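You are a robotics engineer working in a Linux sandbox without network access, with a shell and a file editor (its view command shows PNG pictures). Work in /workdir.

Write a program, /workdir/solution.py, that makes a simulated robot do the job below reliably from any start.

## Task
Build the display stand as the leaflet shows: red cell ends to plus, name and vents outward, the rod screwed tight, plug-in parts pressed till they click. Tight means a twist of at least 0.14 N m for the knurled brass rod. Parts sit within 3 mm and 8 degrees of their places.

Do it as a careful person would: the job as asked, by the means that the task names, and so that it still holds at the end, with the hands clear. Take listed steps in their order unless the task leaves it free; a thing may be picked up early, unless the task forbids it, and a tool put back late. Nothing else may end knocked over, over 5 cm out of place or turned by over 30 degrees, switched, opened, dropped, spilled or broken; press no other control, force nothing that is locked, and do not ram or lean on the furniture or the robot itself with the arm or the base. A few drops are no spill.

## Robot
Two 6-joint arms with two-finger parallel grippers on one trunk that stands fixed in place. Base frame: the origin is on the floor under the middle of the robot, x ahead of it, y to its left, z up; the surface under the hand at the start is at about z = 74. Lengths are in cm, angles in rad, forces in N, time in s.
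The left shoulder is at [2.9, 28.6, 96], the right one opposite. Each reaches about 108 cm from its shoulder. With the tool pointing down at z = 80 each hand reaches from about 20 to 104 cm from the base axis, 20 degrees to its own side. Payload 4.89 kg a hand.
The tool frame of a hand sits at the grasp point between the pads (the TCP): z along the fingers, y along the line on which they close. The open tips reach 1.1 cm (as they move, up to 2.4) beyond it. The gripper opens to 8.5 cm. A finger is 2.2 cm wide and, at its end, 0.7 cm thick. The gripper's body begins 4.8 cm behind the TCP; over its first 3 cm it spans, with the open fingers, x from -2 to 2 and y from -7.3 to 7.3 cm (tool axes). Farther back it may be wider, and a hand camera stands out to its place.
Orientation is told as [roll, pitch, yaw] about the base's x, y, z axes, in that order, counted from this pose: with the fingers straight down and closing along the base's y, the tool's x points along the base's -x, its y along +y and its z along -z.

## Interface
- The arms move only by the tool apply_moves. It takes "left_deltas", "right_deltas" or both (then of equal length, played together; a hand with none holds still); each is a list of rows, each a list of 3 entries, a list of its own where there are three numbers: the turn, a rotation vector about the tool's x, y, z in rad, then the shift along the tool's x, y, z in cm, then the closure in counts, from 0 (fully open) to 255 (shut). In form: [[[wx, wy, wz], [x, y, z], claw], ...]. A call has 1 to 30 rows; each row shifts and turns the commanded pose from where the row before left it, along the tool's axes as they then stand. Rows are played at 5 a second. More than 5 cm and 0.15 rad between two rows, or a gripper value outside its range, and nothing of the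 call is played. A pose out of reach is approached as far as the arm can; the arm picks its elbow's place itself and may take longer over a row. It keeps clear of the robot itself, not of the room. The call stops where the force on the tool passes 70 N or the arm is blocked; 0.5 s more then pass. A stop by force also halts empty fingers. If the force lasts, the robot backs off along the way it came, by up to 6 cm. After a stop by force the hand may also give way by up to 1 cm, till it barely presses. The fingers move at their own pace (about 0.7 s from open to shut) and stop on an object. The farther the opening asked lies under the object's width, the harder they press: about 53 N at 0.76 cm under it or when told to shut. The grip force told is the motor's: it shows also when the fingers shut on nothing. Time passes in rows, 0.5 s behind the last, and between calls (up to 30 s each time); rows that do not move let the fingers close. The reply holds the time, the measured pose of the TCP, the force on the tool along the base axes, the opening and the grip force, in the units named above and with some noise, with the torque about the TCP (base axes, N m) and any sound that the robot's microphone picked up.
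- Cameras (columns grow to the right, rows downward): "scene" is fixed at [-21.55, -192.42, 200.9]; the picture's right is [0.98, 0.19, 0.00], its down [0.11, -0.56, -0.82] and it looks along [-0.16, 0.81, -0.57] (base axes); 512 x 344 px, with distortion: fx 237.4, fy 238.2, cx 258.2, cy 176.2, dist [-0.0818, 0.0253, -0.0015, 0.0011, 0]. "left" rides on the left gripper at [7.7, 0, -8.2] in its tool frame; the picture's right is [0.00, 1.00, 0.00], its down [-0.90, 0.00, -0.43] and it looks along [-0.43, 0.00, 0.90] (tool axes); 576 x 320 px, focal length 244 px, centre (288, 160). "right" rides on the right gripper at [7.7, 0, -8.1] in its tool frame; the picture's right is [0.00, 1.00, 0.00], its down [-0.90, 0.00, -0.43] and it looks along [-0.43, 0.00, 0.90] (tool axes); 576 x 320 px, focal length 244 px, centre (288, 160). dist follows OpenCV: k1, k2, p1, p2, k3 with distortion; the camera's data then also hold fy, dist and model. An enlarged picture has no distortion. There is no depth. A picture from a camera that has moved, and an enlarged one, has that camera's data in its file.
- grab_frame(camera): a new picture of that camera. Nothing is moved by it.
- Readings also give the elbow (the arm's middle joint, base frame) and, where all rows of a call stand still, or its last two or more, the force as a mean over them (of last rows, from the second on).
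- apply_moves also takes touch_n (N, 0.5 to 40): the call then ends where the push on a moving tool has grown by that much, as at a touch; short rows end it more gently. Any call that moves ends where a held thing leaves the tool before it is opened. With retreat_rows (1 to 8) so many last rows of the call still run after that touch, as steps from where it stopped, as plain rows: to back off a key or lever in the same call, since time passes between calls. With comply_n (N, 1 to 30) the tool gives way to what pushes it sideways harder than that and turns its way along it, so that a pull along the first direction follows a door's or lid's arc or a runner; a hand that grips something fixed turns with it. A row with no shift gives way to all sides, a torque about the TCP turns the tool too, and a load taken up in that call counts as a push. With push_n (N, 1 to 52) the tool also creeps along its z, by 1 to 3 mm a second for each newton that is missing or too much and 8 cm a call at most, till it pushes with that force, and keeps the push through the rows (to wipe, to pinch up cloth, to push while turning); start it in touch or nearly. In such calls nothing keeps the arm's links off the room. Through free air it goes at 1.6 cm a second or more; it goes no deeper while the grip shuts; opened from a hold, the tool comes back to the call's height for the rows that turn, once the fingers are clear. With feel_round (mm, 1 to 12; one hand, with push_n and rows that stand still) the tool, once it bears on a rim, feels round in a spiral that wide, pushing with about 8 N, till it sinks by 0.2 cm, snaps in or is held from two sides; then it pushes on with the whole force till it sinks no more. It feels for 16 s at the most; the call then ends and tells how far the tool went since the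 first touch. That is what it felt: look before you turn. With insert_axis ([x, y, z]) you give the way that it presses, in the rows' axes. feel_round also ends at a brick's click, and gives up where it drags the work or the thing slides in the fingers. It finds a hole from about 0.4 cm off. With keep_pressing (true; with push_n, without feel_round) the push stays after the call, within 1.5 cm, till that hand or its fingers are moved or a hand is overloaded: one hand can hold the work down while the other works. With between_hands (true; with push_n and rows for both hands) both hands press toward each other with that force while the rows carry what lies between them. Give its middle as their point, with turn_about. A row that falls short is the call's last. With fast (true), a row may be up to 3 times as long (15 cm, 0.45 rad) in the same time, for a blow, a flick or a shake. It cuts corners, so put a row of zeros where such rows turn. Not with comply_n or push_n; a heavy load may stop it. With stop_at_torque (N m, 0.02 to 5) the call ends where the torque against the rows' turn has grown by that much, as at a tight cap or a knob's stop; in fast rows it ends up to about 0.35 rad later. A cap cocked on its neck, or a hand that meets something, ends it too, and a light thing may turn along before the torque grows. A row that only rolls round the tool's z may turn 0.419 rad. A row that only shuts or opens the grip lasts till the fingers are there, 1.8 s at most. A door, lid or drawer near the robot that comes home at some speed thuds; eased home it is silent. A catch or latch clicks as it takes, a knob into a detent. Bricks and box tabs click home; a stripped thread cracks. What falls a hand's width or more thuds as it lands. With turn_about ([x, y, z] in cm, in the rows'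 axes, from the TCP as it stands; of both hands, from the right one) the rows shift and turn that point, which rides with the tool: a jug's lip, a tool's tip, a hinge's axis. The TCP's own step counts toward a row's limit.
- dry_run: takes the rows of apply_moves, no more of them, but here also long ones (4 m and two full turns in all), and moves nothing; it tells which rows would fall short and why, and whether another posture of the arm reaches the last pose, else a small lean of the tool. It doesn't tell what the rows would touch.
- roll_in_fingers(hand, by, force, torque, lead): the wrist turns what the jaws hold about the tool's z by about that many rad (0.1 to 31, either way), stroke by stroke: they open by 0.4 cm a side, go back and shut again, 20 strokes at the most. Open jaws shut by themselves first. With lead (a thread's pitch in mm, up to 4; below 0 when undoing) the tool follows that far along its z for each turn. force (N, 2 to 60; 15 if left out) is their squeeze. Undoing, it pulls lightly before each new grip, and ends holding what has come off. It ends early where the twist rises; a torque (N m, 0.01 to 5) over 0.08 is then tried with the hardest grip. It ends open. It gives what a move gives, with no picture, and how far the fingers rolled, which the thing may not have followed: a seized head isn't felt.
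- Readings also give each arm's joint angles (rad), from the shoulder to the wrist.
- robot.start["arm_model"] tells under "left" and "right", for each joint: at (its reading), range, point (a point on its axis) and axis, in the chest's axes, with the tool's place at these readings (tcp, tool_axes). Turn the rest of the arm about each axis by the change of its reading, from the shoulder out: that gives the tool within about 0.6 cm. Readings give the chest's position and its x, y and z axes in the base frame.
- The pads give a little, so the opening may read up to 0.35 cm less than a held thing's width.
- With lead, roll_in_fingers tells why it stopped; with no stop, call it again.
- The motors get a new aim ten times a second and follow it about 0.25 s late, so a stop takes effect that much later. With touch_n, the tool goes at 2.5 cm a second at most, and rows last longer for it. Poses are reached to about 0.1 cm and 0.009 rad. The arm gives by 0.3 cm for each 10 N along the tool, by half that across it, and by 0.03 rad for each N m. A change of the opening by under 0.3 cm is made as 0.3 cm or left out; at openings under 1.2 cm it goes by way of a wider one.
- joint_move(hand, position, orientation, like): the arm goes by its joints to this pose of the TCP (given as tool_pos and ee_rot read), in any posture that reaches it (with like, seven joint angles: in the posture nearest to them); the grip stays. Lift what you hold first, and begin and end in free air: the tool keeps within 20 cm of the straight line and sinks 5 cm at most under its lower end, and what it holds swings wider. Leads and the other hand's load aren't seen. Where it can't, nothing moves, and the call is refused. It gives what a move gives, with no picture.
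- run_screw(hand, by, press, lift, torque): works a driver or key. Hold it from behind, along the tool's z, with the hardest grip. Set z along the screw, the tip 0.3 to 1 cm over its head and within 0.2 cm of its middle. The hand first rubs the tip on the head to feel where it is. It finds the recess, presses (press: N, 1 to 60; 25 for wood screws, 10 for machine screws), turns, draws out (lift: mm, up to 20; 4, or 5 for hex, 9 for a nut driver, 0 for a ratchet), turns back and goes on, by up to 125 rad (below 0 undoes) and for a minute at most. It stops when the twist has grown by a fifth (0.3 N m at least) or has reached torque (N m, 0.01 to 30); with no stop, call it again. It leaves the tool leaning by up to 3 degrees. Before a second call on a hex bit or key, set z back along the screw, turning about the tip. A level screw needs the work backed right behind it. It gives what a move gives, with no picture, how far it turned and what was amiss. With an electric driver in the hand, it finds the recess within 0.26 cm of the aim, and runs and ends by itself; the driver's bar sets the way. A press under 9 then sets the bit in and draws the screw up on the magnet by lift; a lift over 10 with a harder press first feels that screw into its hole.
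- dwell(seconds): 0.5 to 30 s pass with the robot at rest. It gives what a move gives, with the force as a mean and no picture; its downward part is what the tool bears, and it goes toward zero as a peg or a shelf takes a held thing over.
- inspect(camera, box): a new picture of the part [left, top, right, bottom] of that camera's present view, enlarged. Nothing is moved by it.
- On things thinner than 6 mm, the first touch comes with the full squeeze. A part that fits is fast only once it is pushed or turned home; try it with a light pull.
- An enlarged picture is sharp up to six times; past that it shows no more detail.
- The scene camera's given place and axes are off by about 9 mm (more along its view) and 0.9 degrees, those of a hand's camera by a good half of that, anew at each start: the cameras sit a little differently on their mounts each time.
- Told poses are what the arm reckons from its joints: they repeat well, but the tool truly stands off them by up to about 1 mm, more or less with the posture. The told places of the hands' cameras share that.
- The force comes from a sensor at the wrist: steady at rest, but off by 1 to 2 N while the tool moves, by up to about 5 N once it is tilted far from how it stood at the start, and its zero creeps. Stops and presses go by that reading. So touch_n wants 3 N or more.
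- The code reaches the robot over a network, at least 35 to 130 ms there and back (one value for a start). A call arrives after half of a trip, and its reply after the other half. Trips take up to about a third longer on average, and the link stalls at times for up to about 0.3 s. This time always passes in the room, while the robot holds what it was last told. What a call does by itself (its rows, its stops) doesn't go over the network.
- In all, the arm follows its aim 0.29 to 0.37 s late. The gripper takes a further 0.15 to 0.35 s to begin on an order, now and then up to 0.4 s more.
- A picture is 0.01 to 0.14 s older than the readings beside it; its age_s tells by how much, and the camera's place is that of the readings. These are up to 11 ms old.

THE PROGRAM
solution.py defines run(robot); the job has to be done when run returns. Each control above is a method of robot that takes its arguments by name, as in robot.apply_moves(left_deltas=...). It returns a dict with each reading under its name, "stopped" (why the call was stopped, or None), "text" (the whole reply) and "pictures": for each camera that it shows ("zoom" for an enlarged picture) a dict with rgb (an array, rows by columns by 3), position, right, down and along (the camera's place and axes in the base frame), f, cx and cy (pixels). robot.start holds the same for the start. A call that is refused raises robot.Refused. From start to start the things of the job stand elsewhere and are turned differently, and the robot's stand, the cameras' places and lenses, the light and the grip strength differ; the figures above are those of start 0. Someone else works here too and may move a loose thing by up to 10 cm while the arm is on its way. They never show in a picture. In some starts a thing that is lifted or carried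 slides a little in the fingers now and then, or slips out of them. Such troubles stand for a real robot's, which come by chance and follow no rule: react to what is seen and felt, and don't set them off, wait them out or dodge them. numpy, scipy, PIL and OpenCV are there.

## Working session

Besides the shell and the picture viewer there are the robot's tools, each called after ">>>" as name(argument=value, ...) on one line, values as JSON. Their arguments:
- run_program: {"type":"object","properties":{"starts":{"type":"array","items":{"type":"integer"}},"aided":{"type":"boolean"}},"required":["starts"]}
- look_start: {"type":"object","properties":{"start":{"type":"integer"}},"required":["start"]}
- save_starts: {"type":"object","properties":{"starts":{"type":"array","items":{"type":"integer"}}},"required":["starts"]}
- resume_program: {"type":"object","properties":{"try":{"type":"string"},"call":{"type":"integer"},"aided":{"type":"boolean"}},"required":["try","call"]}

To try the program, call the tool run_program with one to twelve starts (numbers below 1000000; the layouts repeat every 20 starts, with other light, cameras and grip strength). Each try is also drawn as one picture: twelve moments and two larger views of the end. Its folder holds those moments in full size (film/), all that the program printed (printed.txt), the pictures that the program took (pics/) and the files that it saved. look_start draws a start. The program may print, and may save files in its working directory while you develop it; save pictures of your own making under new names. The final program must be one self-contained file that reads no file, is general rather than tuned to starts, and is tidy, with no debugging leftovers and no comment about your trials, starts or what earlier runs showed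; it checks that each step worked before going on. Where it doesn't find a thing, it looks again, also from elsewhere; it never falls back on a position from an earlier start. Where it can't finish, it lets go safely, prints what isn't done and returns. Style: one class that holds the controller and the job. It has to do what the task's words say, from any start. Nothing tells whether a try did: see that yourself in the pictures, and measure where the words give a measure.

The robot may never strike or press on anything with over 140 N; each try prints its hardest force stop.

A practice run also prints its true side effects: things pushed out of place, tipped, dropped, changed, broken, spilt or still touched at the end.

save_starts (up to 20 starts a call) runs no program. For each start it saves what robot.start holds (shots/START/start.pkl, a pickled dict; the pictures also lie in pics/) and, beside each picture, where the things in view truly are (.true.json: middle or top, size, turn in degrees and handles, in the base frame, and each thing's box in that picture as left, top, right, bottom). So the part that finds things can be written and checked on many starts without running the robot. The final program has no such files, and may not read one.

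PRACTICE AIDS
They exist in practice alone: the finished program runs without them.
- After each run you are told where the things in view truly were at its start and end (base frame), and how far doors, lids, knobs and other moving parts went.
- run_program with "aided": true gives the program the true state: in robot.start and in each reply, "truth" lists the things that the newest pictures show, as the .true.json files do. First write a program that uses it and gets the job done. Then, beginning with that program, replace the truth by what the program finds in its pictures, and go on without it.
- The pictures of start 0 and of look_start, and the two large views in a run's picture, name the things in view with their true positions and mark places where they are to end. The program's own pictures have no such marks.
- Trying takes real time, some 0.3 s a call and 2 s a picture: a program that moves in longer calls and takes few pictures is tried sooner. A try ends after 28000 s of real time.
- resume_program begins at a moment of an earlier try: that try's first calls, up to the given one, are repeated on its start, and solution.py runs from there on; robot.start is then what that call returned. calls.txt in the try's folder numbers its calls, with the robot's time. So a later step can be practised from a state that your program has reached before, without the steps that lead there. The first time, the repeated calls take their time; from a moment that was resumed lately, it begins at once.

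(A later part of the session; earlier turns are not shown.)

```bash
cd /workdir/dev; cat geo.py models.py
```

```text
from functools import lru_cache
from itertools import product, takewhile, zip_longest
from types import SimpleNamespace as Record

import cv2
import numpy as np
from scipy.linalg import block_diag
from scipy.spatial import cKDTree
from scipy.spatial.transform import Rotation

X, Y, Z = np.eye(3)
COMPASS = np.array([(np.sqrt(1 - z * z) * np.cos(2.39996 * i), np.sqrt(1 - z * z) * np.sin(2.39996 * i), z)
                    for i, z in enumerate(np.linspace(-0.997, 0.997, 300))])

# How the materials look in a picture that is balanced on the board: some typical RGB values of each.
SWATCHES = {
    "board": [(62, 77, 104), (44, 55, 76)],
    "table": [(168, 140, 102), (135, 110, 80)],
    "wood": [(255, 222, 160), (250, 235, 178), (151, 127, 89)],
    "brown": [(94, 69, 50), (62, 47, 35), (80, 66, 55)],
    "black": [(51, 49, 45), (18, 19, 22)],
    "brass": [(151, 112, 46), (197, 155, 75), (215, 190, 110), (250, 245, 195), (93, 62, 20)],
    "grey": [(155, 152, 143), (78, 75, 70)],
    "steel": [(158, 150, 133), (118, 107, 90), (247, 244, 236)],
    "white": [(244, 233, 204), (164, 160, 150)],
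    "green": [(38, 95, 64), (73, 117, 89), (45, 89, 52), (22, 70, 44)],
    "red": [(195, 55, 45), (186, 36, 23), (197, 77, 68)],
    "orange": [(241, 129, 58), (255, 125, 40), (130, 65, 35)],
    "cloth": [(59, 88, 124), (62, 89, 107), (40, 61, 79)],
}
COLOURS = list(SWATCHES)


def frame(shift=(0, 0, 0), turn=(0, 0, 0)):
    """A 4 x 4 pose from a shift and a rotation vector or matrix."""
    pose = np.eye(4)
    turn = np.asarray(turn, float)
    pose[:3, :3] = turn if turn.ndim == 2 else cv2.Rodrigues(turn)[0]
    pose[:3, 3] = shift
    return pose


def inverse(pose):
    return frame(-pose[:3, :3].T @ pose[:3, 3], pose[:3, :3].T)


def carry(pose, points):
    return np.asarray(points) @ pose[:3, :3].T + pose[:3, 3]


def raised(pose, by):
    return frame(by * Z) @ pose


def backed(tool, by):
    return tool @ frame(-by * Z)


def unit(vectors):
    return vectors / np.maximum(np.linalg.norm(vectors, axis=-1, keepdims=True), 1e-12)


def rotvec(matrix):
    return Rotation.from_matrix(matrix[:3, :3]).as_rotvec()


def angle(axis, start, end):
    """The turn about an axis that takes one direction towards another."""
    return np.arctan2(axis @ np.cross(start, end), start @ end - (start @ axis) * (end @ axis))


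def turned(axis, by):
    return cv2.Rodrigues(np.asarray(axis, float) * by)[0]


def bearing(azimuth, slant):
    return np.array([np.sin(slant) * np.cos(azimuth), np.sin(slant) * np.sin(azimuth), np.cos(slant)])


def prism(outline, low, high, colour, pose=np.eye(4), taper=1.0):
    """A convex solid: an anticlockwise outline drawn from z = low to high, its top scaled by taper."""
    outline = np.asarray(outline, float)
    count, middle = len(outline), outline.mean(0)
    foot = np.c_[outline, np.full(count, low)]
    top = np.c_[middle + (outline - middle) * taper, np.full(count, high + 1e-4)]
    sides = unit(np.cross(np.roll(foot, -1, 0) - foot, top - foot))
    normals = np.r_[sides, [-Z, Z]] @ pose[:3, :3].T
    corners = carry(pose, np.r_[foot, top])
    offsets = (normals * corners[np.r_[:count, 0, count]]).sum(1)
    edges = [(count + i, count + (i + 1) % count, i, count + 1) for i in range(count)]
    if high > low:
        edges += [(i, (i + 1) % count, i, count) for i in range(count)]
        edges += [(i, count + i, i, (i - 1) % count) for i in range(count)]
    return Record(corners=corners, normals=normals, offsets=offsets, edges=edges, colour=colour, flat=high == low)


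def box(xs, ys, zs, colour, pose=np.eye(4)):
    (x0, x1), (y0, y1) = sorted(xs), sorted(ys)
    return prism([(x0, y0), (x1, y0), (x1, y1), (x0, y1)], *sorted(zs), colour, pose)


def drum(radius, low, high, colour, pose=np.eye(4), taper=1.0, sides=32):
    angles = np.arange(sides) * 2 * np.pi / sides
    return prism(1.003 * radius * np.c_[np.cos(angles), np.sin(angles)], low, high, colour, pose, taper)


def gap(solid, points):
    """How far the points lie outside a solid (never overstated); negative within."""
    return (points @ solid.normals.T - solid.offsets).max(1)


def skin(solid, spacing):
    """Samples of a solid's faces: rows of place, normal and area."""
    count = len(solid.corners) // 2
    foot, top = solid.corners[:count], solid.corners[count:]
    rows = []
    for i in range(0 if solid.flat else count):
        j = (i + 1) % count
        sizes = np.linalg.norm([foot[j] - foot[i], top[i] - foot[i]], axis=1)
        u, v = [grid.reshape(-1, 1) for grid in np.meshgrid(*[spread(size, spacing) for size in sizes])]
        points = (1 - v) * (foot[i] + u * (foot[j] - foot[i])) + v * (top[i] + u * (top[j] - top[i]))
        rows.append(np.c_[points, np.tile(np.r_[solid.normals[i], sizes.prod() / len(points)], (len(points), 1))])
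    for cap, normal in [(top, solid.normals[-1]), (foot, solid.normals[-2])][:1 if solid.flat else 2]:
        axes = unit(np.array([cap[1] - cap[0], np.cross(normal, cap[1] - cap[0])]))
        flat = (cap - cap[0]) @ axes.T
        low, sizes = flat.min(0), np.ptp(flat, axis=0)
        grid = np.stack(np.meshgrid(*[spread(size, min(spacing, size / 3)) for size in sizes]), -1).reshape(-1, 2)
        points = cap[0] + (low + grid * sizes) @ axes
        points = points[gap(solid, points) < 1e-3]
        rows.append(np.c_[points, np.tile(np.r_[normal, sizes.prod() / len(grid)], (len(points), 1))])
    return np.concatenate(rows)


def rims(solid, spacing):
    """Samples of a solid's edges: rows of place, tangent, the normals on both sides, and whether it is sharp."""
    rows = []
    for a, b, *faces in solid.edges:
        a, b = solid.corners[a], solid.corners[b]
        one, other = solid.normals[[-1, -1] if solid.flat else faces]
        points = a + spread(np.linalg.norm(b - a), spacing)[:, None] * (b - a)
        rows.append(np.c_[points, np.tile(np.r_[unit(b - a), one, other, solid.flat or one @ other < 0.9], (len(points), 1))])
    return np.concatenate(rows)


def spread(length, spacing):
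    count = max(1, round(length / spacing))
    return (np.arange(count) + 0.5) / count


def shape(solids, spacing):
    """A body made of solids, with samples of the faces and edges that lie open."""
    faces, edges, colours = [], [], []
    for solid in solids:
        face, edge = skin(solid, 2 * spacing), rims(solid, spacing)
        for other in solids:
            if other is not solid:
                face = face if solid.flat else face[gap(other, face[:, :3]) > 0.004]
                if other.colour == solid.colour and not other.flat:
                    edge = edge[gap(other, edge[:, :3]) > 0.004]
        faces.append(face)
        edges.append(edge)
        colours += [COLOURS.index(solid.colour)] * len(face)
    faces, edges = np.concatenate(faces), np.concatenate(edges)
    corners = np.concatenate([solid.corners for solid in solids])
    middle = (corners.min(0) + corners.max(0)) / 2
    odds = np.minimum(1, faces[:, 6] / faces[:, 6].sum() * 500)
    some = np.flatnonzero(np.diff(np.floor(np.cumsum(np.r_[0, odds]))))
    places, outward = faces[some, :3], faces[some, 3:6]
    shown = [np.maximum(0, outward @ way) * ~hidden(solids, places, middle + 40 * way) for way in COMPASS]
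    return Record(solids=solids, corners=corners, middle=middle, radius=np.linalg.norm(corners - middle, axis=1).max(),
                  skin=places, outward=outward, shown=shown * (faces[:, 6] / odds)[some], colours=np.array(colours)[some],
                  points=edges[:, :3], tangents=edges[:, 3:6], normals=(edges[:, 6:9], edges[:, 9:12]),
                  sharp=edges[:, 12] > 0, cloud=thinned(np.r_[corners, edges[:, :3], faces[:, :3]], 0.3))


def thinned(points, spacing):
    """The first point in each cell of a grid."""
    return points[np.unique(np.floor(points / spacing), axis=0, return_index=True)[1]]


def hidden(solids, points, eye, grow=-0.01):
    """Which points the solids hide from the eye."""
    result = np.zeros(len(points), bool)
    rays = eye - points
    for solid in solids:
        if solid.flat:
            continue
        middle = solid.corners.mean(0)
        reach = np.linalg.norm(solid.corners - middle, axis=1).max() + 2 * abs(grow)
        near = np.flatnonzero(np.linalg.norm(np.cross(unit(rays), middle - points), axis=1) < reach)
        room = solid.offsets + grow - points[near] @ solid.normals.T
        rate = rays[near] @ solid.normals.T
        rate[np.abs(rate) < 1e-9] = 1e-9
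        enter = np.where(rate < 0, room / rate, 0).max(1, initial=0)
        leave = np.where(rate > 0, room / rate, 1).min(1, initial=1)
        result[near[enter < leave]] = True
    return result


def project(view, points):
    local = carry(inverse(view.pose), points)
    return view.centre + view.focal * local[:, :2] / np.maximum(local[:, 2:], 0.1)


def outline(body, pose, view, screens=()):
    """The samples of a body's edges that the view shows: their places and tangents in the body's frame."""
    eye = carry(inverse(pose), view.pose[:3, 3])
    rays = unit(eye - body.points)
    one, other = [(rays * normals).sum(1) > 0 for normals in body.normals]
    pixels = project(view, carry(pose, body.points))
    height, width = view.image.shape[:2]
    keep = np.where(body.sharp, one | other, one ^ other)
    keep &= (pixels > 4).all(1) & (pixels < [width - 5, height - 5]).all(1)
    keep &= np.abs((rays * body.tangents).sum(1)) < 0.97
    index = np.flatnonzero(keep)
    index = index[~hidden(body.solids, body.points[index], eye)]
    for solids, place in screens:
        local = inverse(place)
        index = index[~hidden(solids, carry(local @ pose, body.points[index]), carry(local, view.pose[:3, 3]), 0.06)]
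    return index


def seek_edges(view, points, tangents, reach):
    """For each edge sample: the nearest clear edge in the picture along its normal, the normal and a weight."""
    pixels = project(view, points)
    along = unit(project(view, points + 0.01 * tangents) - pixels)
    normals = along[:, ::-1] * [1, -1]
    steps = np.arange(-reach - 2, reach + 3)
    strip = 0
    for side in (-2, 0, 2):
        grid = ((pixels + side * along - 0.5)[:, None] + steps[:, None] * normals[:, None]).astype(np.float32)
        strip = strip + cv2.remap(view.image, grid[..., 0], grid[..., 1], cv2.INTER_LINEAR, borderMode=cv2.BORDER_REPLICATE)
    slope = np.linalg.norm(strip[:, 2:] - strip[:, :-2], axis=2) / 6
    left, middle, right = slope[:, :-2], slope[:, 1:-1], slope[:, 2:]
    merit = ((middle >= left) & (middle > right)) * np.sqrt(middle) * np.exp(-0.7 * (steps[2:-2] / reach) ** 2)
    row, best = np.arange(len(points)), merit.argmax(1)
    left, middle, right = left[row, best], middle[row, best], right[row, best]
    shift = best - reach + np.clip(0.5 * (left - right) / np.minimum(left - 2 * middle + right, -1e-6), -0.5, 0.5)
    weights = (merit[row, best] > 0) * np.clip((middle - view.grain) / (4 * view.grain), 0, 1)
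    return pixels + shift[:, None] * normals, normals, weights


def tone(rgb):
    """Brightness, redness and blueness of colours, on a scale where exposure and colour cast are offsets."""
    return np.log(np.asarray(rgb, np.float32) + 6) @ np.float32([[1 / 3, 1, 0], [1 / 3, -1, -1], [1 / 3, 0, 1]])


def colour_odds():
    """For each material and each cell of tone space: from -1, surely not that material, to 1, surely not the ground."""
    cells = np.moveaxis(np.indices(TONE_CELLS), 0, -1).reshape(-1, 3) * TONE_STEP + TONE_LOW
    density = []
    for name, swatches in SWATCHES.items():
        tones = tone(swatches)
        widths = np.array([0.2, 0.025, 0.03]) + np.abs(tones * [0, 0.08, 0.08]) + np.clip(4 - tones[:, :1], 0, 2) * 0.04
        density.append(np.mean([np.exp(-0.5 * (((cells - middle) / width) ** 2).sum(1)) / width.prod()
                                for middle, width in zip(tones, widths)], 0) + 0.05)
    density = np.array(density)
    ground = 0.4 * density[:2].sum(0) + 0.02 * density[2:].sum(0)
    return np.float32((density - ground) / (density + ground))


TONE_LOW, TONE_STEP, TONE_CELLS = np.array([2.0, -1.4, -1.6]), np.array([0.1, 0.03, 0.03]), (42, 115, 85)


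def silhouette(view, solids, pose):
    """The pixels that solids cover."""
    mask = np.zeros(view.image.shape[:2], np.uint8)
    for solid in solids:
        local = carry(inverse(view.pose) @ pose, solid.corners)
        if local[:, 2].min() > 0.2:
            pixels = view.centre + view.focal * local[:, :2] / local[:, 2:]
            cv2.fillConvexPoly(mask, cv2.convexHull(np.int32(pixels)), 1)
    return mask


def brightness(view, points):
    pixels = np.clip(project(view, points).astype(int), 0, np.subtract(view.image.shape[1::-1], 1))
    return np.median(tone(view.image[pixels[:, 1], pixels[:, 0]])[:, 0])


def evidence(body, poses, view):
    """For each pose: how much of the body's projected area has its colours in the view, and how much is in view."""
    local = np.float32(inverse(view.pose) @ poses)
    eyes = -np.einsum("nij,ni->nj", local[:, :3, :3], local[:, :3, 3]) - body.middle
    shown = body.shown[(eyes @ COMPASS.T).argmax(1)]
    points = np.float32(body.skin) @ local[:, :3, :3].transpose(0, 2, 1) + local[:, None, :3, 3]
    pixels = points[..., :2] * (view.focal / np.maximum(points[..., 2:], 0.1)) + view.centre
    column, row = [np.clip(pixels[..., i] + 1, 0, view.tones.shape[1 - i] - 1).astype(int) for i in (0, 1)]
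    cells = view.tones[row, column]
    shown = shown * (cells >= 0) * np.clip(0.3 + 1.5 * poses[:, 2, :3] @ body.outward.T, 0.3, 1)
    return (shown * ODDS[body.colours, cells]).sum(1), shown.sum(1)


ODDS = colour_odds()




# The kit, in cm. The stand's frame lies under the middle of its floor, with the front at -x and the cells at +y.
# A part's frame lies under its middle as it stands when seated; a cell's lies in its middle, red end to -y.
# A long panel bears its name or its vents on the face at -x.
BOARD = ((-13.5, 18.5), (-40.0, 40.0))
BOARD_THICK = 0.9
TABLE = 74.0
OPEN = 8.53
HANDS = ("left", "right")
OTHER = {"left": "right", "right": "left"}
SIDE = {"left": 1, "right": -1}
LEAST_BEND = 0.3
NEAREST = 33.0
FARTHEST_ACROSS = 32.0
APPROACH = 4.5
LIFT = 4.0
HOVER = 3.5
GIVE = 0.03
TWIST = 0.22
# Headings and pitches of a hand from which to take pictures, the plainest first.
ATTITUDES = sorted(product((0, -0.8, 0.8, -1.6, 1.6, -2.4, 2.4), (0, -0.3, 0.35, -0.6, 0.7)), key=lambda pair: abs(pair[0]) + abs(pair[1]))
# Calibration views: the hand's heading and pitch, and the camera's bearing and slant from the stand.
GAUGING = [(0, 0.3, np.pi, 0.1), (0, 0, np.pi - 1, 0.6), (-1.3, -0.1, np.pi - 1.3, 0.5), (0, -0.35, np.pi, 0.75),
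           (1.3, 0, np.pi + 1.3, 0.45), (0, 0, np.pi + 1, 0.6)]
# The bearings and slants from which a loose part is looked at.
SIDES = [(np.pi - 1.1, 0.45), (np.pi, 0.8), (np.pi + 1.1, 0.45), (np.pi + 2.2, 0.6), (np.pi - 2.2, 0.6), (np.pi, 0.1), (0, 0.4)]
LENS_PLAY = np.array([0.5, 0.5, 0.5, 0.015, 0.015, 0.015, 0.01])
DOWN = np.diag([-1.0, 1.0, -1.0])
# A parked hand turns its camera on the other hand's work.
PARKED = {hand: frame((45, 48 * side, 108), turned(Z, -0.95 * side) @ turned(Y, -0.8) @ DOWN) for hand, side in SIDE.items()}
MIDAIR = np.array([48.0, 0.0, 93.0])
UNDER = frame(turn=np.pi * X)
ALONG = frame(turn=np.pi / 2 * X)
PROFILE = frame(turn=np.c_[Y, Z, X])
LEAFLET = prism([(21, -0.9), (41, -0.9), (33.5, 26)], -23, 23, "white", ALONG)
LABEL = box((-13.5, -11), (26, 39), (0, 0), "wood")
RACK = {"name panel": frame((5, 25.5, 0)), "vent panel": frame((10, 25.5, 0), np.pi * Z),
        "left panel": frame((15, 31, 0)), "right panel": frame((15, 19.5, 0))}
KINDS = {"weight": "weight", "front cell": "cell", "back cell": "cell", "dimmer": "dimmer", "relay": "relay",
         "name panel": "long panel", "vent panel": "long panel", "left panel": "end panel", "right panel": "end panel",
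         "lid": "lid", "flange": "flange", "rod": "rod", "knob": "knob", "head": "head"}
# The colours by which each kind is spotted, with the size of such a patch; the least mistakable kinds come first.
SIGNS = {"lid": ("brown", 3.0), "relay": ("orange", 0.8), "cell": ("green", 0.8), "head": ("red", 1.0),
         "dimmer": ("green", 0.5), "flange": ("brass", 1.8), "rod": ("brass", 0.7),
         "weight": ("grey", 2.2), "knob": ("white", 1.4), "long panel": ("wood", 3.0), "end panel": ("wood", 3.0)}
# The directions that may point up when a part lies loose.
RESTS = {"lid": [Z], "relay": [Z, X, Y], "cell": [Z], "head": [Z, X, -Z], "flange": [Z, X], "rod": [Z, (1, 0, -0.1)], "weight": [Z, X],
         "dimmer": [Z, (1, 0, -0.33), (-1, 0, -0.33), (0, -1, -0.22), (0, 1, -0.7)], "knob": [Z, X],
         "long panel": [Z, X], "end panel": [Z, X, Y]}
ROUND = ("weight", "flange", "rod", "knob", "head")
SPINS = [frame(turn=step * np.pi / 12 * Z) for step in range(24)]
FLIPS = [*SPINS[::12], frame((0, 0, 4.4), np.pi * X), frame((0, 0, 4.4), np.pi * Y)]
SYMMETRIES = {"weight": SPINS + [frame((0, 0, 1.61), np.pi * X) @ spin for spin in SPINS], "dimmer": SPINS[:1],
              "cell": [frame(turn=step * np.pi / 24 * Y) for step in range(48)], "relay": SPINS[::12], "long panel": SPINS[:1],
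              "end panel": SPINS[::12], "lid": SPINS[:1], "flange": SPINS, "rod": SPINS, "knob": SPINS, "head": SPINS}
# Ways to hold a part: the line on which the fingers close, the width there, a point between the pads, how far the
# tips may reach past it (the best first), and the most that the hand may lean if it is to seat the part so.
HOLDS = {
    "weight": [(X, 3.98, (0, 0, 0.8), (0.3, 0.1, -0.1), 0.7)],
    "cell": [(X, 1.42, (0, 0, 0), (0.5, 0.35, 0.2), 0.3), *[(X, 1.42, (0, y, 0), (0.5, 0.25), -1) for y in (-2, 2)],
             (Y, 4.8, (0.65, 0, 0), (0.4, 0.1), -1)],
    "dimmer": [(X, 1.92, (0, 1.3, 1.3), (0.6, 0.3), 0.3), (Y, 1.78, (0, 1.3, 1.65), (0.8, 0.55, 0.3), 0.3),
               *[(turned(Z, by) @ Y, 0.88, (0, 1.3, z), (0.33,), -1) for by in (0, -0.28, 0.28, np.pi / 2) for z in (3.7, 4.0, 4.25)]],
    "relay": [(X, 1.5, (0, 0, 0.8), (0.45, 0.2, 0.0), 0.45), (Y, 1.9, (0, 0, 0.8), (0.45, 0.2, 0.0, -0.15, -0.3), 0.45)],
    "long panel": [*[(X, 0.6, (0, y, 3.4), (1.0, 0.6), 0.45 if abs(y) < 4 else -1) for y in (-3.3, 3.3, -6.8, 6.8)],
                   *[(Z, 4.4, (0, y, 2.2), (0.6, 0.15), -1) for y in (-4, 4, -7.5, 7.5)]],
    "end panel": [*[(X, 0.6, (0, y, 3.5), (0.6, 0.3), 0.45) for y in (0, -1.5, 1.5)],
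                  *[(Z, 4.4, (0, y, 2.2), (0.6, 0.15), -1) for y in (-3.2, 3.2)]],
    "lid": [(axis, 4.74, (0, 0, 1.2), (0.45, 0.25, 0.05, -0.1), 0.45) for axis in (X, Y)],
    "flange": [(X, 3.4, (0, 0, 0.5), (0.33, 0.15, 0.0), 0.3)],
    "rod": [(X, 1.02, (0, 0, 7.4), (2.0, 1.5), 0.01), *[(X, 1.02, (0, 0, z), (0.35, 0.2, 0.05), -1) for z in (3.5, 4.5)]],
    "knob": [(X, 2.34, (0, 0, 0.8), (0.5, 0.3, 0.1, -0.15), 0.3)],
    "head": [(X, 2.4, (0, 0, 0.85), (0.55, 0.3, 0.1, -0.15), 0.45)],
}
# Where each part belongs: what carries it, its pose there, and how far above that it first meets something.
SEATS = {
    "weight": ("stand", frame((0, 0, 1)), 8.05),
    "front cell": ("stand", frame((-1.9, 5.5, 2.1)), 1.1),
    "back cell": ("stand", frame((1.9, 5.5, 2.1)), 1.1),
    "dimmer": ("stand", frame((0, -6, 1.4)), 0.7),
    "relay": ("dimmer", frame((0, -1.5, 0.4)), 0.55),
    "name panel": ("stand", frame((-4.8, 0, 1)), 4.4),
    "vent panel": ("stand", frame((4.8, 0, 1), np.pi * Z), 4.4),
    "left panel": ("stand", frame((0, 9.6, 1), np.pi / 2 * Z), 4.4),
    "right panel": ("stand", frame((0, -9.6, 1), np.pi / 2 * Z), 4.4),
    "lid": ("stand", frame((0, 0, 5.4)), 3.65),
    "flange": ("stand", frame((0, 0, 7.2)), 1.85),
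    "rod": ("stand", frame((0, 0, 8.3)), 0.75),
    "knob": ("dimmer", frame((0, 1.3, 4.6)), 0.8),
    "head": ("rod", frame((0, 0, 9.0)), 0.75),
}
PLUG_INS = ("cell", "dimmer", "relay", "knob", "head")
PANELS = ("long panel", "end panel")
LOOKALIKES = {"relay": Rotation.create_group("O").as_matrix(), "lid": [np.pi * Z], "knob": [np.pi * X], "flange": [np.pi * X]}


@lru_cache(None)
def stand_shape():
    solids = [box((-5.7, 5.7), (-10.5, 10.5), (0, 1), "brown"), box((-5.7, -5.2), (-2, 2), (1, 1), "wood"),
              box((-0.6, 0.6), (2.7, 3.9), (1, 1), "red"), box((-1.5, 1.5), (-8.6, -3.4), (1, 1.4), "black"),
              box((-0.6, 0.6), (-4.97, -4.42), (1.4, 2.05), "brass"), drum(0.39, 1, 8.75, "brass"),
              drum(0.35, 8.75, 9.03, "brass", taper=0.75)]
    post = [((4.4, 5.7), (9.2, 10.5)), ((5.145, 5.7), (8.7, 9.2)), ((3.9, 4.455), (8.7, 9.2)),
            ((3.9, 4.4), (9.945, 10.5)), ((3.9, 4.4), (9.2, 9.255))]
    for side in (-1, 1):
        solids += [box(side * np.array(xs), end * np.array(ys), (1, 5.4), "brown") for xs, ys in post for end in (-1, 1)]
        holder = frame((1.9 * side, 5.5, 0))
        solids.append(box((-1.1, 1.1), (-2.9, 2.9), (1, 1.4), "black", holder))
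        for end in (-1, 1):
            solids.append(box((-0.49, 0.49), (2.57 * end, 2.87 * end), (1.4, 2.5), "black", holder))
            solids += [box((0.78 * clip, 1.05 * clip), (1.6 * end, 2.2 * end), (1.4, 2.15), "black", holder) for clip in (-1, 1)]
    return shape(solids, 0.25)


@lru_cache(None)
def fixtures():
    """The pegs of the cells' cradle and the feet of the panels' rack, on the board."""
    pegs = [box((x - 0.3, x + 0.3), (y - 0.3, y + 0.3), (0, 0.6), "wood") for x in (-3.95, -6.05, -8.45, -10.55) for y in (22.1, 25.9)]
    return pegs + [box((0.36 * side, 0.96 * side), (2.2 * end, 3.4 * end), (0, 0.95), "wood", place)
                   for place in RACK.values() for side in (-1, 1) for end in (-1, 1)]


@lru_cache(None)
def board_cloud():
    """Points on the fixtures, on the board's rim and on the room that the leaflet takes behind it."""
    samples = [skin(solid, 0.3) for solid in fixtures()] + [skin(LEAFLET, 1.5), rims(box(*BOARD, (0, 0), "board"), 0.4)]
    return np.concatenate([rows[:, :3] for rows in samples])


@lru_cache(None)
def part_shapes():
    def hole(radius, height, y=0.0):
        return drum(radius, height, height, "black", frame((0, y, 0)))

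    def bore(radius):
        return drum(radius, 0, 0, "black", UNDER)

    def panel(length):
        side = [(length / 2 - 0.3, 0), (length / 2, 0.6), (length / 2, 4.4)]
        return shape([prism(side + [(-y, z) for y, z in side[::-1]], -0.3, 0.3, "wood", PROFILE)], 0.2)

    boss = [(2.37, -1.8), (2.37, 1.8), (1.8, 2.37), (-1.8, 2.37), (-2.37, 1.8), (-2.37, -1.8), (-1.8, -2.37), (1.8, -2.37)]
    shaft = frame((0, 1.3, 0))
    return {
        "weight": shape([drum(1.99, 0, 1.5, "grey"), drum(1.99, 1.5, 1.61, "grey", taper=0.955), hole(0.45, 1.61), bore(0.45)], 0.15),
        "cell": shape([drum(0.705, -2.42, 1.04, "green", ALONG), drum(0.71, 1.04, 2.38, "red", ALONG)], 0.12),
        "dimmer": shape([box((-1.98, 1.98), (-2.8, 2.8), (0, 0.165), "green"), box((-0.96, 0.96), (0.41, 2.19), (0.165, 2.05), "steel"),
                         drum(0.62, 2.05, 2.3, "brass", shaft), drum(0.44, 2.3, 4.58, "steel", shaft),
                         drum(0.29, 4.58, 5.37, "steel", shaft), box((-0.76, 0.76), (-2.5, -0.5), (0.165, 0.4), "black"),
                         box((-0.19, 0.19), (-2.0, -1.0), (0.4, 0.92), "brass"),
                         box((-0.62, 0.62), (-1.63, -0.97), (0, 0), "black", UNDER)], 0.12),
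        "relay": shape([box((-0.75, 0.75), (-0.95, 0.95), (0, 1.59), "orange"),
                        box((-0.23, 0.23), (-0.53, 0.53), (0, 0), "orange", UNDER)], 0.08),
        "long panel": panel(18.2),
        "end panel": panel(8.7),
        "lid": shape([box((-5.7, 5.7), (-10.5, 10.5), (0, 0.6), "wood"), prism(boss, 0.6, 1.8, "brown"),
                      hole(0.46, 1.8), hole(0.53, 0.6, -4.7)], 0.25),
        "flange": shape([drum(1.7, 0, 0.92, "brass"), hole(0.45, 1.12), bore(0.45)], 0.12),
        "rod": shape([drum(1.28, 0, 1.55, "brass"), drum(0.51, 1.55, 9.0, "brass"), drum(0.29, 9.0, 9.73, "brass"), bore(0.42)], 0.15),
        "knob": shape([drum(1.17, 0, 1.6, "white"), bore(0.34)], 0.1),
        "head": shape([drum(1.2, 0, 1.67, "black"), drum(0.9, 1.67, 1.8, "red")], 0.1),
    }


def swivel(turn):
    """A turn of a held part about the line through the pads, in the tool frame."""
    return frame(1.5 * Z, turn * Y) @ frame(-1.5 * Z)


def finger_reach(width):
    """How far the finger tips stand beyond the TCP at an opening."""
    return np.sqrt(5.715 ** 2 - (width / 2 - 0.6) ** 2) - 3.265


@lru_cache(None)
def gripper(width):
    """The hand's solids in the tool frame: the pads first, then their backs, the links, the body and the camera."""
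    half, tip = width / 2, finger_reach(width)
    link = np.array([(half + 0.1, tip - 3.75), (0.3, -8.2), (6.4 + 0.1 * half, -8.2), (6.4 + 0.15 * half, -6.3),
                     (half + 3.2, tip - 4.9), (half + 1.5, tip - 3.75)], np.float32)
    solids = [box((-1.1, 1.1), (side * half, side * (half + 0.67)), (tip - 3.75, tip), "black") for side in (-1, 1)]
    solids += [box((-0.8, 0.8), (side * half, side * (half + 1.35)), (tip - 3.75, tip - 0.6), "black") for side in (-1, 1)]
    solids += [prism(cv2.convexHull(link * np.float32([side, 1]))[:, 0], -2.0, 2.0, "black", PROFILE) for side in (-1, 1)]
    return solids + [box((-2, 2), (-3, 3), (-10, -4.7), "black"), drum(4.2, -22, -9.6, "black", sides=10),
                     box((-5.9, -3), (-2, 2), (-12.6, -8.1), "black"), box((6.4, 10.3), (-2.2, 2.2), (-12.2, -8.1), "black"),
                     box((3, 7), (-1, 1), (-13, -10.3), "black")]


@lru_cache(None)
def gripper_cloud(width):
    return thinned(np.concatenate([rows[:, :3] for solid in gripper(width) for rows in (rims(solid, 0.4), skin(solid, 0.7))]), 0.4)


@lru_cache(None)
def grasps(kind):
    """Every pose of the tool in a part's frame from which it can be held, the plainest first."""
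    found, leans = [], np.radians(np.r_[-180:-70:10, -70:71:5, 80:180:10])
    sides = (1,) if any(np.allclose(turn, SPINS[12]) for turn in SYMMETRIES[kind]) else (1, -1)
    for order, (axis, width, point, bites, most) in enumerate(HOLDS[kind]):
        for (rank, bite), lean, side in product(enumerate(bites), leans, sides):
            along = turned(axis, lean) @ (X if axis is Z else -Z)
            ahead = np.cross(side * axis, along)
            end_unseen = point[1] * ahead[1] < -2
            found.append(Record(pose=frame(point + (bite - finger_reach(width)) * along, np.c_[ahead, side * axis, along]),
                                width=width, suits={"rest": True, "seat": abs(lean) <= most, "offer": axis is Z},
                                cost=0.04 * order + 0.12 * rank + 0.5 * abs(np.sin(lean)) + 0.3 * end_unseen))
    return sorted(found, key=lambda grasp: grasp.cost)


@lru_cache(None)
def askew_ups(kind):
    """Directions all round that may point up when a part lies askew, leaving out those that look like another."""
    turns, ups = np.array(FLIPS if kind in PANELS else SYMMETRIES[kind])[:, :3, :3], []
    for up in COMPASS[::-1][:110 if kind == "lid" else None]:
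        if all((turns @ up @ other).max() < np.cos(0.3 if kind in PANELS else 0.55) for other in ups):
            ups.append(up)
    return ups


@lru_cache(None)
def nudges(kind):
    """Changes of a part's pose that leave some of its edges where they are: slides, and turns about a corner."""
    body = part_shapes()[kind]
    low, high, scale = body.corners.min(0), body.corners.max(0), min(1, body.radius / 5)
    slides = [frame(by * scale * axis) for axis in (X, Y, Z) for by in (-1.3, -0.6, 0.6, 1.3)]
    return slides + [frame(corner, by * scale * axis / np.linalg.norm(np.cross(axis, high - low))) @ frame(-corner)
                     for axis in (X, Y, Z) for corner in (low, high) for by in (-2, -1.1, -0.5, 0.5, 1.1, 2)]
```

```bash
cd /workdir/dev; cat ctrl.py
```

```text
class StandBuilder:
    """Controller and job: finds the kit's parts with the hand cameras and assembles the display stand."""

    def __init__(self, robot):
        self.robot, self.reply = robot, robot.start
        self.aim = {hand: self.tool(hand) for hand in HANDS}
        self.claw = {hand: 0 for hand in HANDS}
        self.arms = {hand: self.arm_geometry(hand) for hand in HANDS}
        self.lens = {hand: np.zeros(7) for hand in HANDS}
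        self.cast = {hand: np.zeros(3) for hand in HANDS}
        self.shapes = {"stand": stand_shape(), **part_shapes()}
        self.chance = np.random.default_rng(0)
        self.board = self.stand = frame((300, 0, TABLE + BOARD_THICK))
        self.boards = {}
        self.hand = "right"
        self.loads = {hand: None for hand in HANDS}
        self.clicked = False
        self.cloth = np.zeros((0, 3))
        self.parts = {name: Record(name=name, kind=kind, body=self.shapes[kind], pose=None, seated=False, fast=False,
                                   presses=0, misses=[]) for name, kind in KINDS.items()}
        self.heights = None
        self.shots = robot.start["pictures"]
        self.mount = {hand: inverse(self.aim[hand]) @ self.told_camera(self.shots[hand]) for hand in HANDS}

    # ---- Arms

    def tool(self, hand):
        turn = Rotation.from_euler("xyz", self.reply[hand + "_ee_rot"]).as_matrix()
        return frame(self.reply[hand + "_tool_pos"], turn @ DOWN)

    @property
    def held(self):
        """What the working hand holds: the part, its pose in the tool frame and its width; or None."""
        return self.loads[self.hand]

    def width(self, hand):
        return self.reply[hand + "_width"]

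    def arm_geometry(self, hand):
        model = self.robot.start["arm_model"][hand]
        chest = frame(self.reply["chest position"], np.transpose(self.reply["chest axes"]))
        return Record(at=np.array(model["at"]), limits=np.array(model["range"]), points=carry(chest, model["point"]),
                      axes=unit(np.array(model["axis"]) @ chest[:3, :3].T), tool=self.tool(hand))

    def posture(self, hand, tool):
        """The joint angles and link corners with which an arm reaches a tool pose, or None."""
        arm = self.arms[hand]
        points, axes, pitch_axis = arm.points, arm.axes, arm.axes[1]
        length = (arm.tool[:3, 3] - points[5]) @ arm.tool[:3, 2]
        home, wrist = [pose[:3, 3] - length * pose[:3, 2] - points[0] for pose in (arm.tool, tool)]
        aside = home @ pitch_axis / np.hypot(*wrist[:2])
        if abs(aside) > 0.7:
            return None
        pan = angle(axes[0], pitch_axis, turned(Z, np.arccos(aside)) @ wrist)
        back = turned(axes[0], -pan)
        x, z = back @ tool[:3, 0], back @ tool[:3, 2]
        hinge = np.cross(pitch_axis, z) * np.sign(np.cross(pitch_axis, arm.tool[:3, 2]) @ axes[5])
        pitch = angle(pitch_axis, axes[5], hinge)
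        swing = turned(pitch_axis, pitch)
        second, first = [points[0] + back @ wrist + swing @ (points[i] - points[0] - home) for i in (5, 4)]
        upper, fore, span = [link - pitch_axis * (link @ pitch_axis)
                             for link in (points[3] - points[1], points[4] - points[3], first - points[1])]
        cosine = (span @ span - upper @ upper - fore @ fore) / (2 * np.sqrt((upper @ upper) * (fore @ fore)))
        if abs(cosine) > np.cos(LEAST_BEND):
            return None
        bend = np.arccos(cosine) - angle(pitch_axis, upper, fore)
        lift = angle(pitch_axis, upper + turned(pitch_axis, bend) @ fore, span)
        nod = angle(axes[5], arm.tool[:3, 2], swing.T @ z)
        roll = angle(axes[6], arm.tool[:3, 0], turned(axes[5], -nod) @ swing.T @ x)
        joints = arm.at + [pan, lift, 0, bend, (pitch - lift - bend) * (axes[4] @ pitch_axis), nod, roll]
        middle = arm.limits.mean(1)
        joints = middle + (joints - middle + np.pi) % (2 * np.pi) - np.pi
        margin = np.minimum(joints - arm.limits[:, 0], arm.limits[:, 1] - joints)
        if np.delete(margin, 2).min() < 0.06 or abs(np.sin(joints[5])) < 0.35:
            return None
        elbow = points[1] + turned(pitch_axis, lift) @ (points[3] - points[1])
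        corners = (np.array([elbow, first, second]) - points[0]) @ back
        return Record(joints=joints, corners=np.r_[corners, [wrist]] + points[0])

    def attitude(self, hand, joints):
        """The tool's axes at these joint angles."""
        arm = self.arms[hand]
        turn = np.eye(3)
        for axis, by in zip(arm.axes, joints - arm.at):
            turn = turn @ turned(axis, by)
        return turn @ arm.tool[:3, :3]

    def line(self, hand, start, end, stride=4.0):
        """Tool poses, one a row, along a straight line; the tool turns the way that its joints allow."""
        turn = rotvec(inverse(start) @ end)
        ends = [self.posture(hand, pose) for pose in (start, end)] if np.linalg.norm(turn) > 0.5 else [None]
        count = max(2, int(np.ceil(np.linalg.norm(end[:3, 3] - start[:3, 3]) / stride * 1.2)))
        while True:
            shares = np.arange(1, count + 1) / count
            shares -= 0.2 * np.sin(2 * np.pi * shares) / (2 * np.pi) * (1 + 3 * (count < 5))
            turns = [self.attitude(hand, ends[0].joints + share * (ends[1].joints - ends[0].joints)) if all(ends)
                     else start[:3, :3] @ turned(turn, share) for share in shares]
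            poses = [frame(start[:3, 3] + share * (end[:3, 3] - start[:3, 3]), turn)
                     for share, turn in zip(shares, turns)][:-1] + [end]
            steps = [inverse(a) @ b for a, b in zip([start] + poses, poses)]
            excess = max(max(np.linalg.norm(rotvec(step)) / 0.145, np.linalg.norm(step[:3, 3]) / 4.9) for step in steps)
            if excess < 1:
                return poses
            count = max(count + 1, int(count * excess))

    def play(self, hand, poses, **options):
        """Play tool poses as rows, and keep track of the pose that the arm aims at. True if all of them were played."""
        for first in range(0, len(poses), 30):
            path = [self.aim[hand]] + poses[first:first + 30]
            steps = [inverse(a) @ b for a, b in zip(path, path[1:])]
            rows = [[rotvec(step).tolist(), step[:3, 3].tolist(), self.claw[hand]] for step in steps]
            self.reply = self.robot.apply_moves(**{hand + "_deltas": rows}, **options)
            self.clicked |= "snap" in self.reply["text"]
            short = self.reply["stopped"] or np.linalg.norm((self.tool(hand) - path[-1])[:3, 3]) > 0.5
            self.aim[hand] = self.tool(hand) if short else path[-1]
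            self.mind_load()
            if short:
                return False
        off = inverse(self.aim[hand]) @ self.tool(hand)
        self.aim[hand] = self.aim[hand] @ frame(0.4 * off[:3, 3], 0.4 * rotvec(off))
        return True

    def mind_load(self):
        """Break off what is being done if the held part has left the fingers."""
        held = self.held
        if held and ("left the tool" in str(self.reply["stopped"]) or self.width(self.hand) < held.width - 0.45):
            held.part.pose, self.loads[self.hand] = self.tool(self.hand) @ held.grip, None
            raise InterruptedError(f"the {held.part.name} slipped out of the fingers")

    def move(self, hand, end, stride=4.0, **options):
        return self.play(hand, self.line(hand, self.aim[hand], end, stride) + [end], **options)

    # ---- Pictures

    @staticmethod
    def told_camera(shot):
        left, _, right = np.linalg.svd(np.c_[shot["right"], shot["down"], shot["along"]])
        return frame(shot["position"], left @ right)

    def view(self, hand, shot):
        """A picture with its camera's data, and its colours balanced on the board or the table."""
        image = cv2.GaussianBlur(shot["rgb"].astype(np.float32), (0, 0), 0.8)
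        view = Record(hand=hand, image=image, told=self.told_camera(shot), told_focal=shot["f"], width=self.width(hand),
                      centre=np.array([shot["cx"], shot["cy"]]), grain=1.5)
        view.tool = view.told @ inverse(self.mount[hand])
        self.correct(view, self.lens[hand])
        tones = tone(image)
        some = tones[::4, ::4].reshape(-1, 3)
        for name in ("board", "table"):
            offsets = some - tone(SWATCHES[name][0])
            near = np.abs(offsets[:, 1:] - self.cast[hand][1:]).max(1) < 0.16
            if near.mean() > 0.08:
                self.cast[hand] = np.median(offsets[near], 0)
                break
        cells = np.int32(np.clip((tones - self.cast[hand] - TONE_LOW) / TONE_STEP + 0.5, 0, np.subtract(TONE_CELLS, 1)))
        fingers = cv2.dilate(silhouette(view, self.screens(view)[0][0], view.tool), np.ones((round(view.focal / 25) | 1,) * 2))
        cells = np.where(fingers, -1, np.ravel_multi_index(np.moveaxis(cells, -1, 0), TONE_CELLS))
        view.tones, view.level = np.pad(cells, 1, constant_values=-1), self.cast[hand][0]
        return view

    @staticmethod
    def correct(view, lens):
        view.pose, view.focal = view.told @ frame(lens[:3], lens[3:6]), view.told_focal * (1 + lens[6])

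    def camera(self, hand, tool):
        """What a hand's camera would be at a tool pose."""
        shot = self.shots[hand]
        view = Record(told=tool @ self.mount[hand], told_focal=shot["f"], centre=np.array([shot["cx"], shot["cy"]]),
                      size=np.array(shot["rgb"].shape[1::-1]))
        self.correct(view, self.lens[hand])
        return view

    def enlarged(self, hand, middle, zoom):
        size = self.camera(hand, self.aim[hand]).size
        half = size / 2 / zoom
        middle = np.clip(middle, half, size - half)
        return self.robot.inspect(camera=hand, box=np.r_[middle - half, middle + half].tolist())["pictures"]["zoom"]

    def close_up(self, hand, points, margin=8):
        """An enlarged picture that holds the given points."""
        camera = self.camera(hand, self.tool(hand))
        pixels = np.clip(project(camera, points), 0, camera.size)
        zoom = np.clip((camera.size / (np.ptp(pixels, axis=0) + 2 * margin)).min(), 1.05, 5)
        return self.view(hand, self.enlarged(hand, (pixels.min(0) + pixels.max(0)) / 2, zoom))

    def panorama(self, hand):
        """The camera's whole view at twice its size, put together from four enlarged pictures."""
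        size = self.camera(hand, self.aim[hand]).size
        return self.stitched([self.view(hand, self.enlarged(hand, size * [column, row], 2))
                              for row in (0.25, 0.75) for column in (0.25, 0.75)])

    @staticmethod
    def stitched(tiles):
        def joined(pieces):
            return np.vstack([np.hstack(pieces[:2]), np.hstack(pieces[2:])])

        view = tiles[0]
        view.image = joined([tile.image * np.float32(np.exp(view.level - tile.level)) for tile in tiles])
        view.tones = np.pad(joined([tile.tones[1:-1, 1:-1] for tile in tiles]), 1, constant_values=-1)
        return view
```

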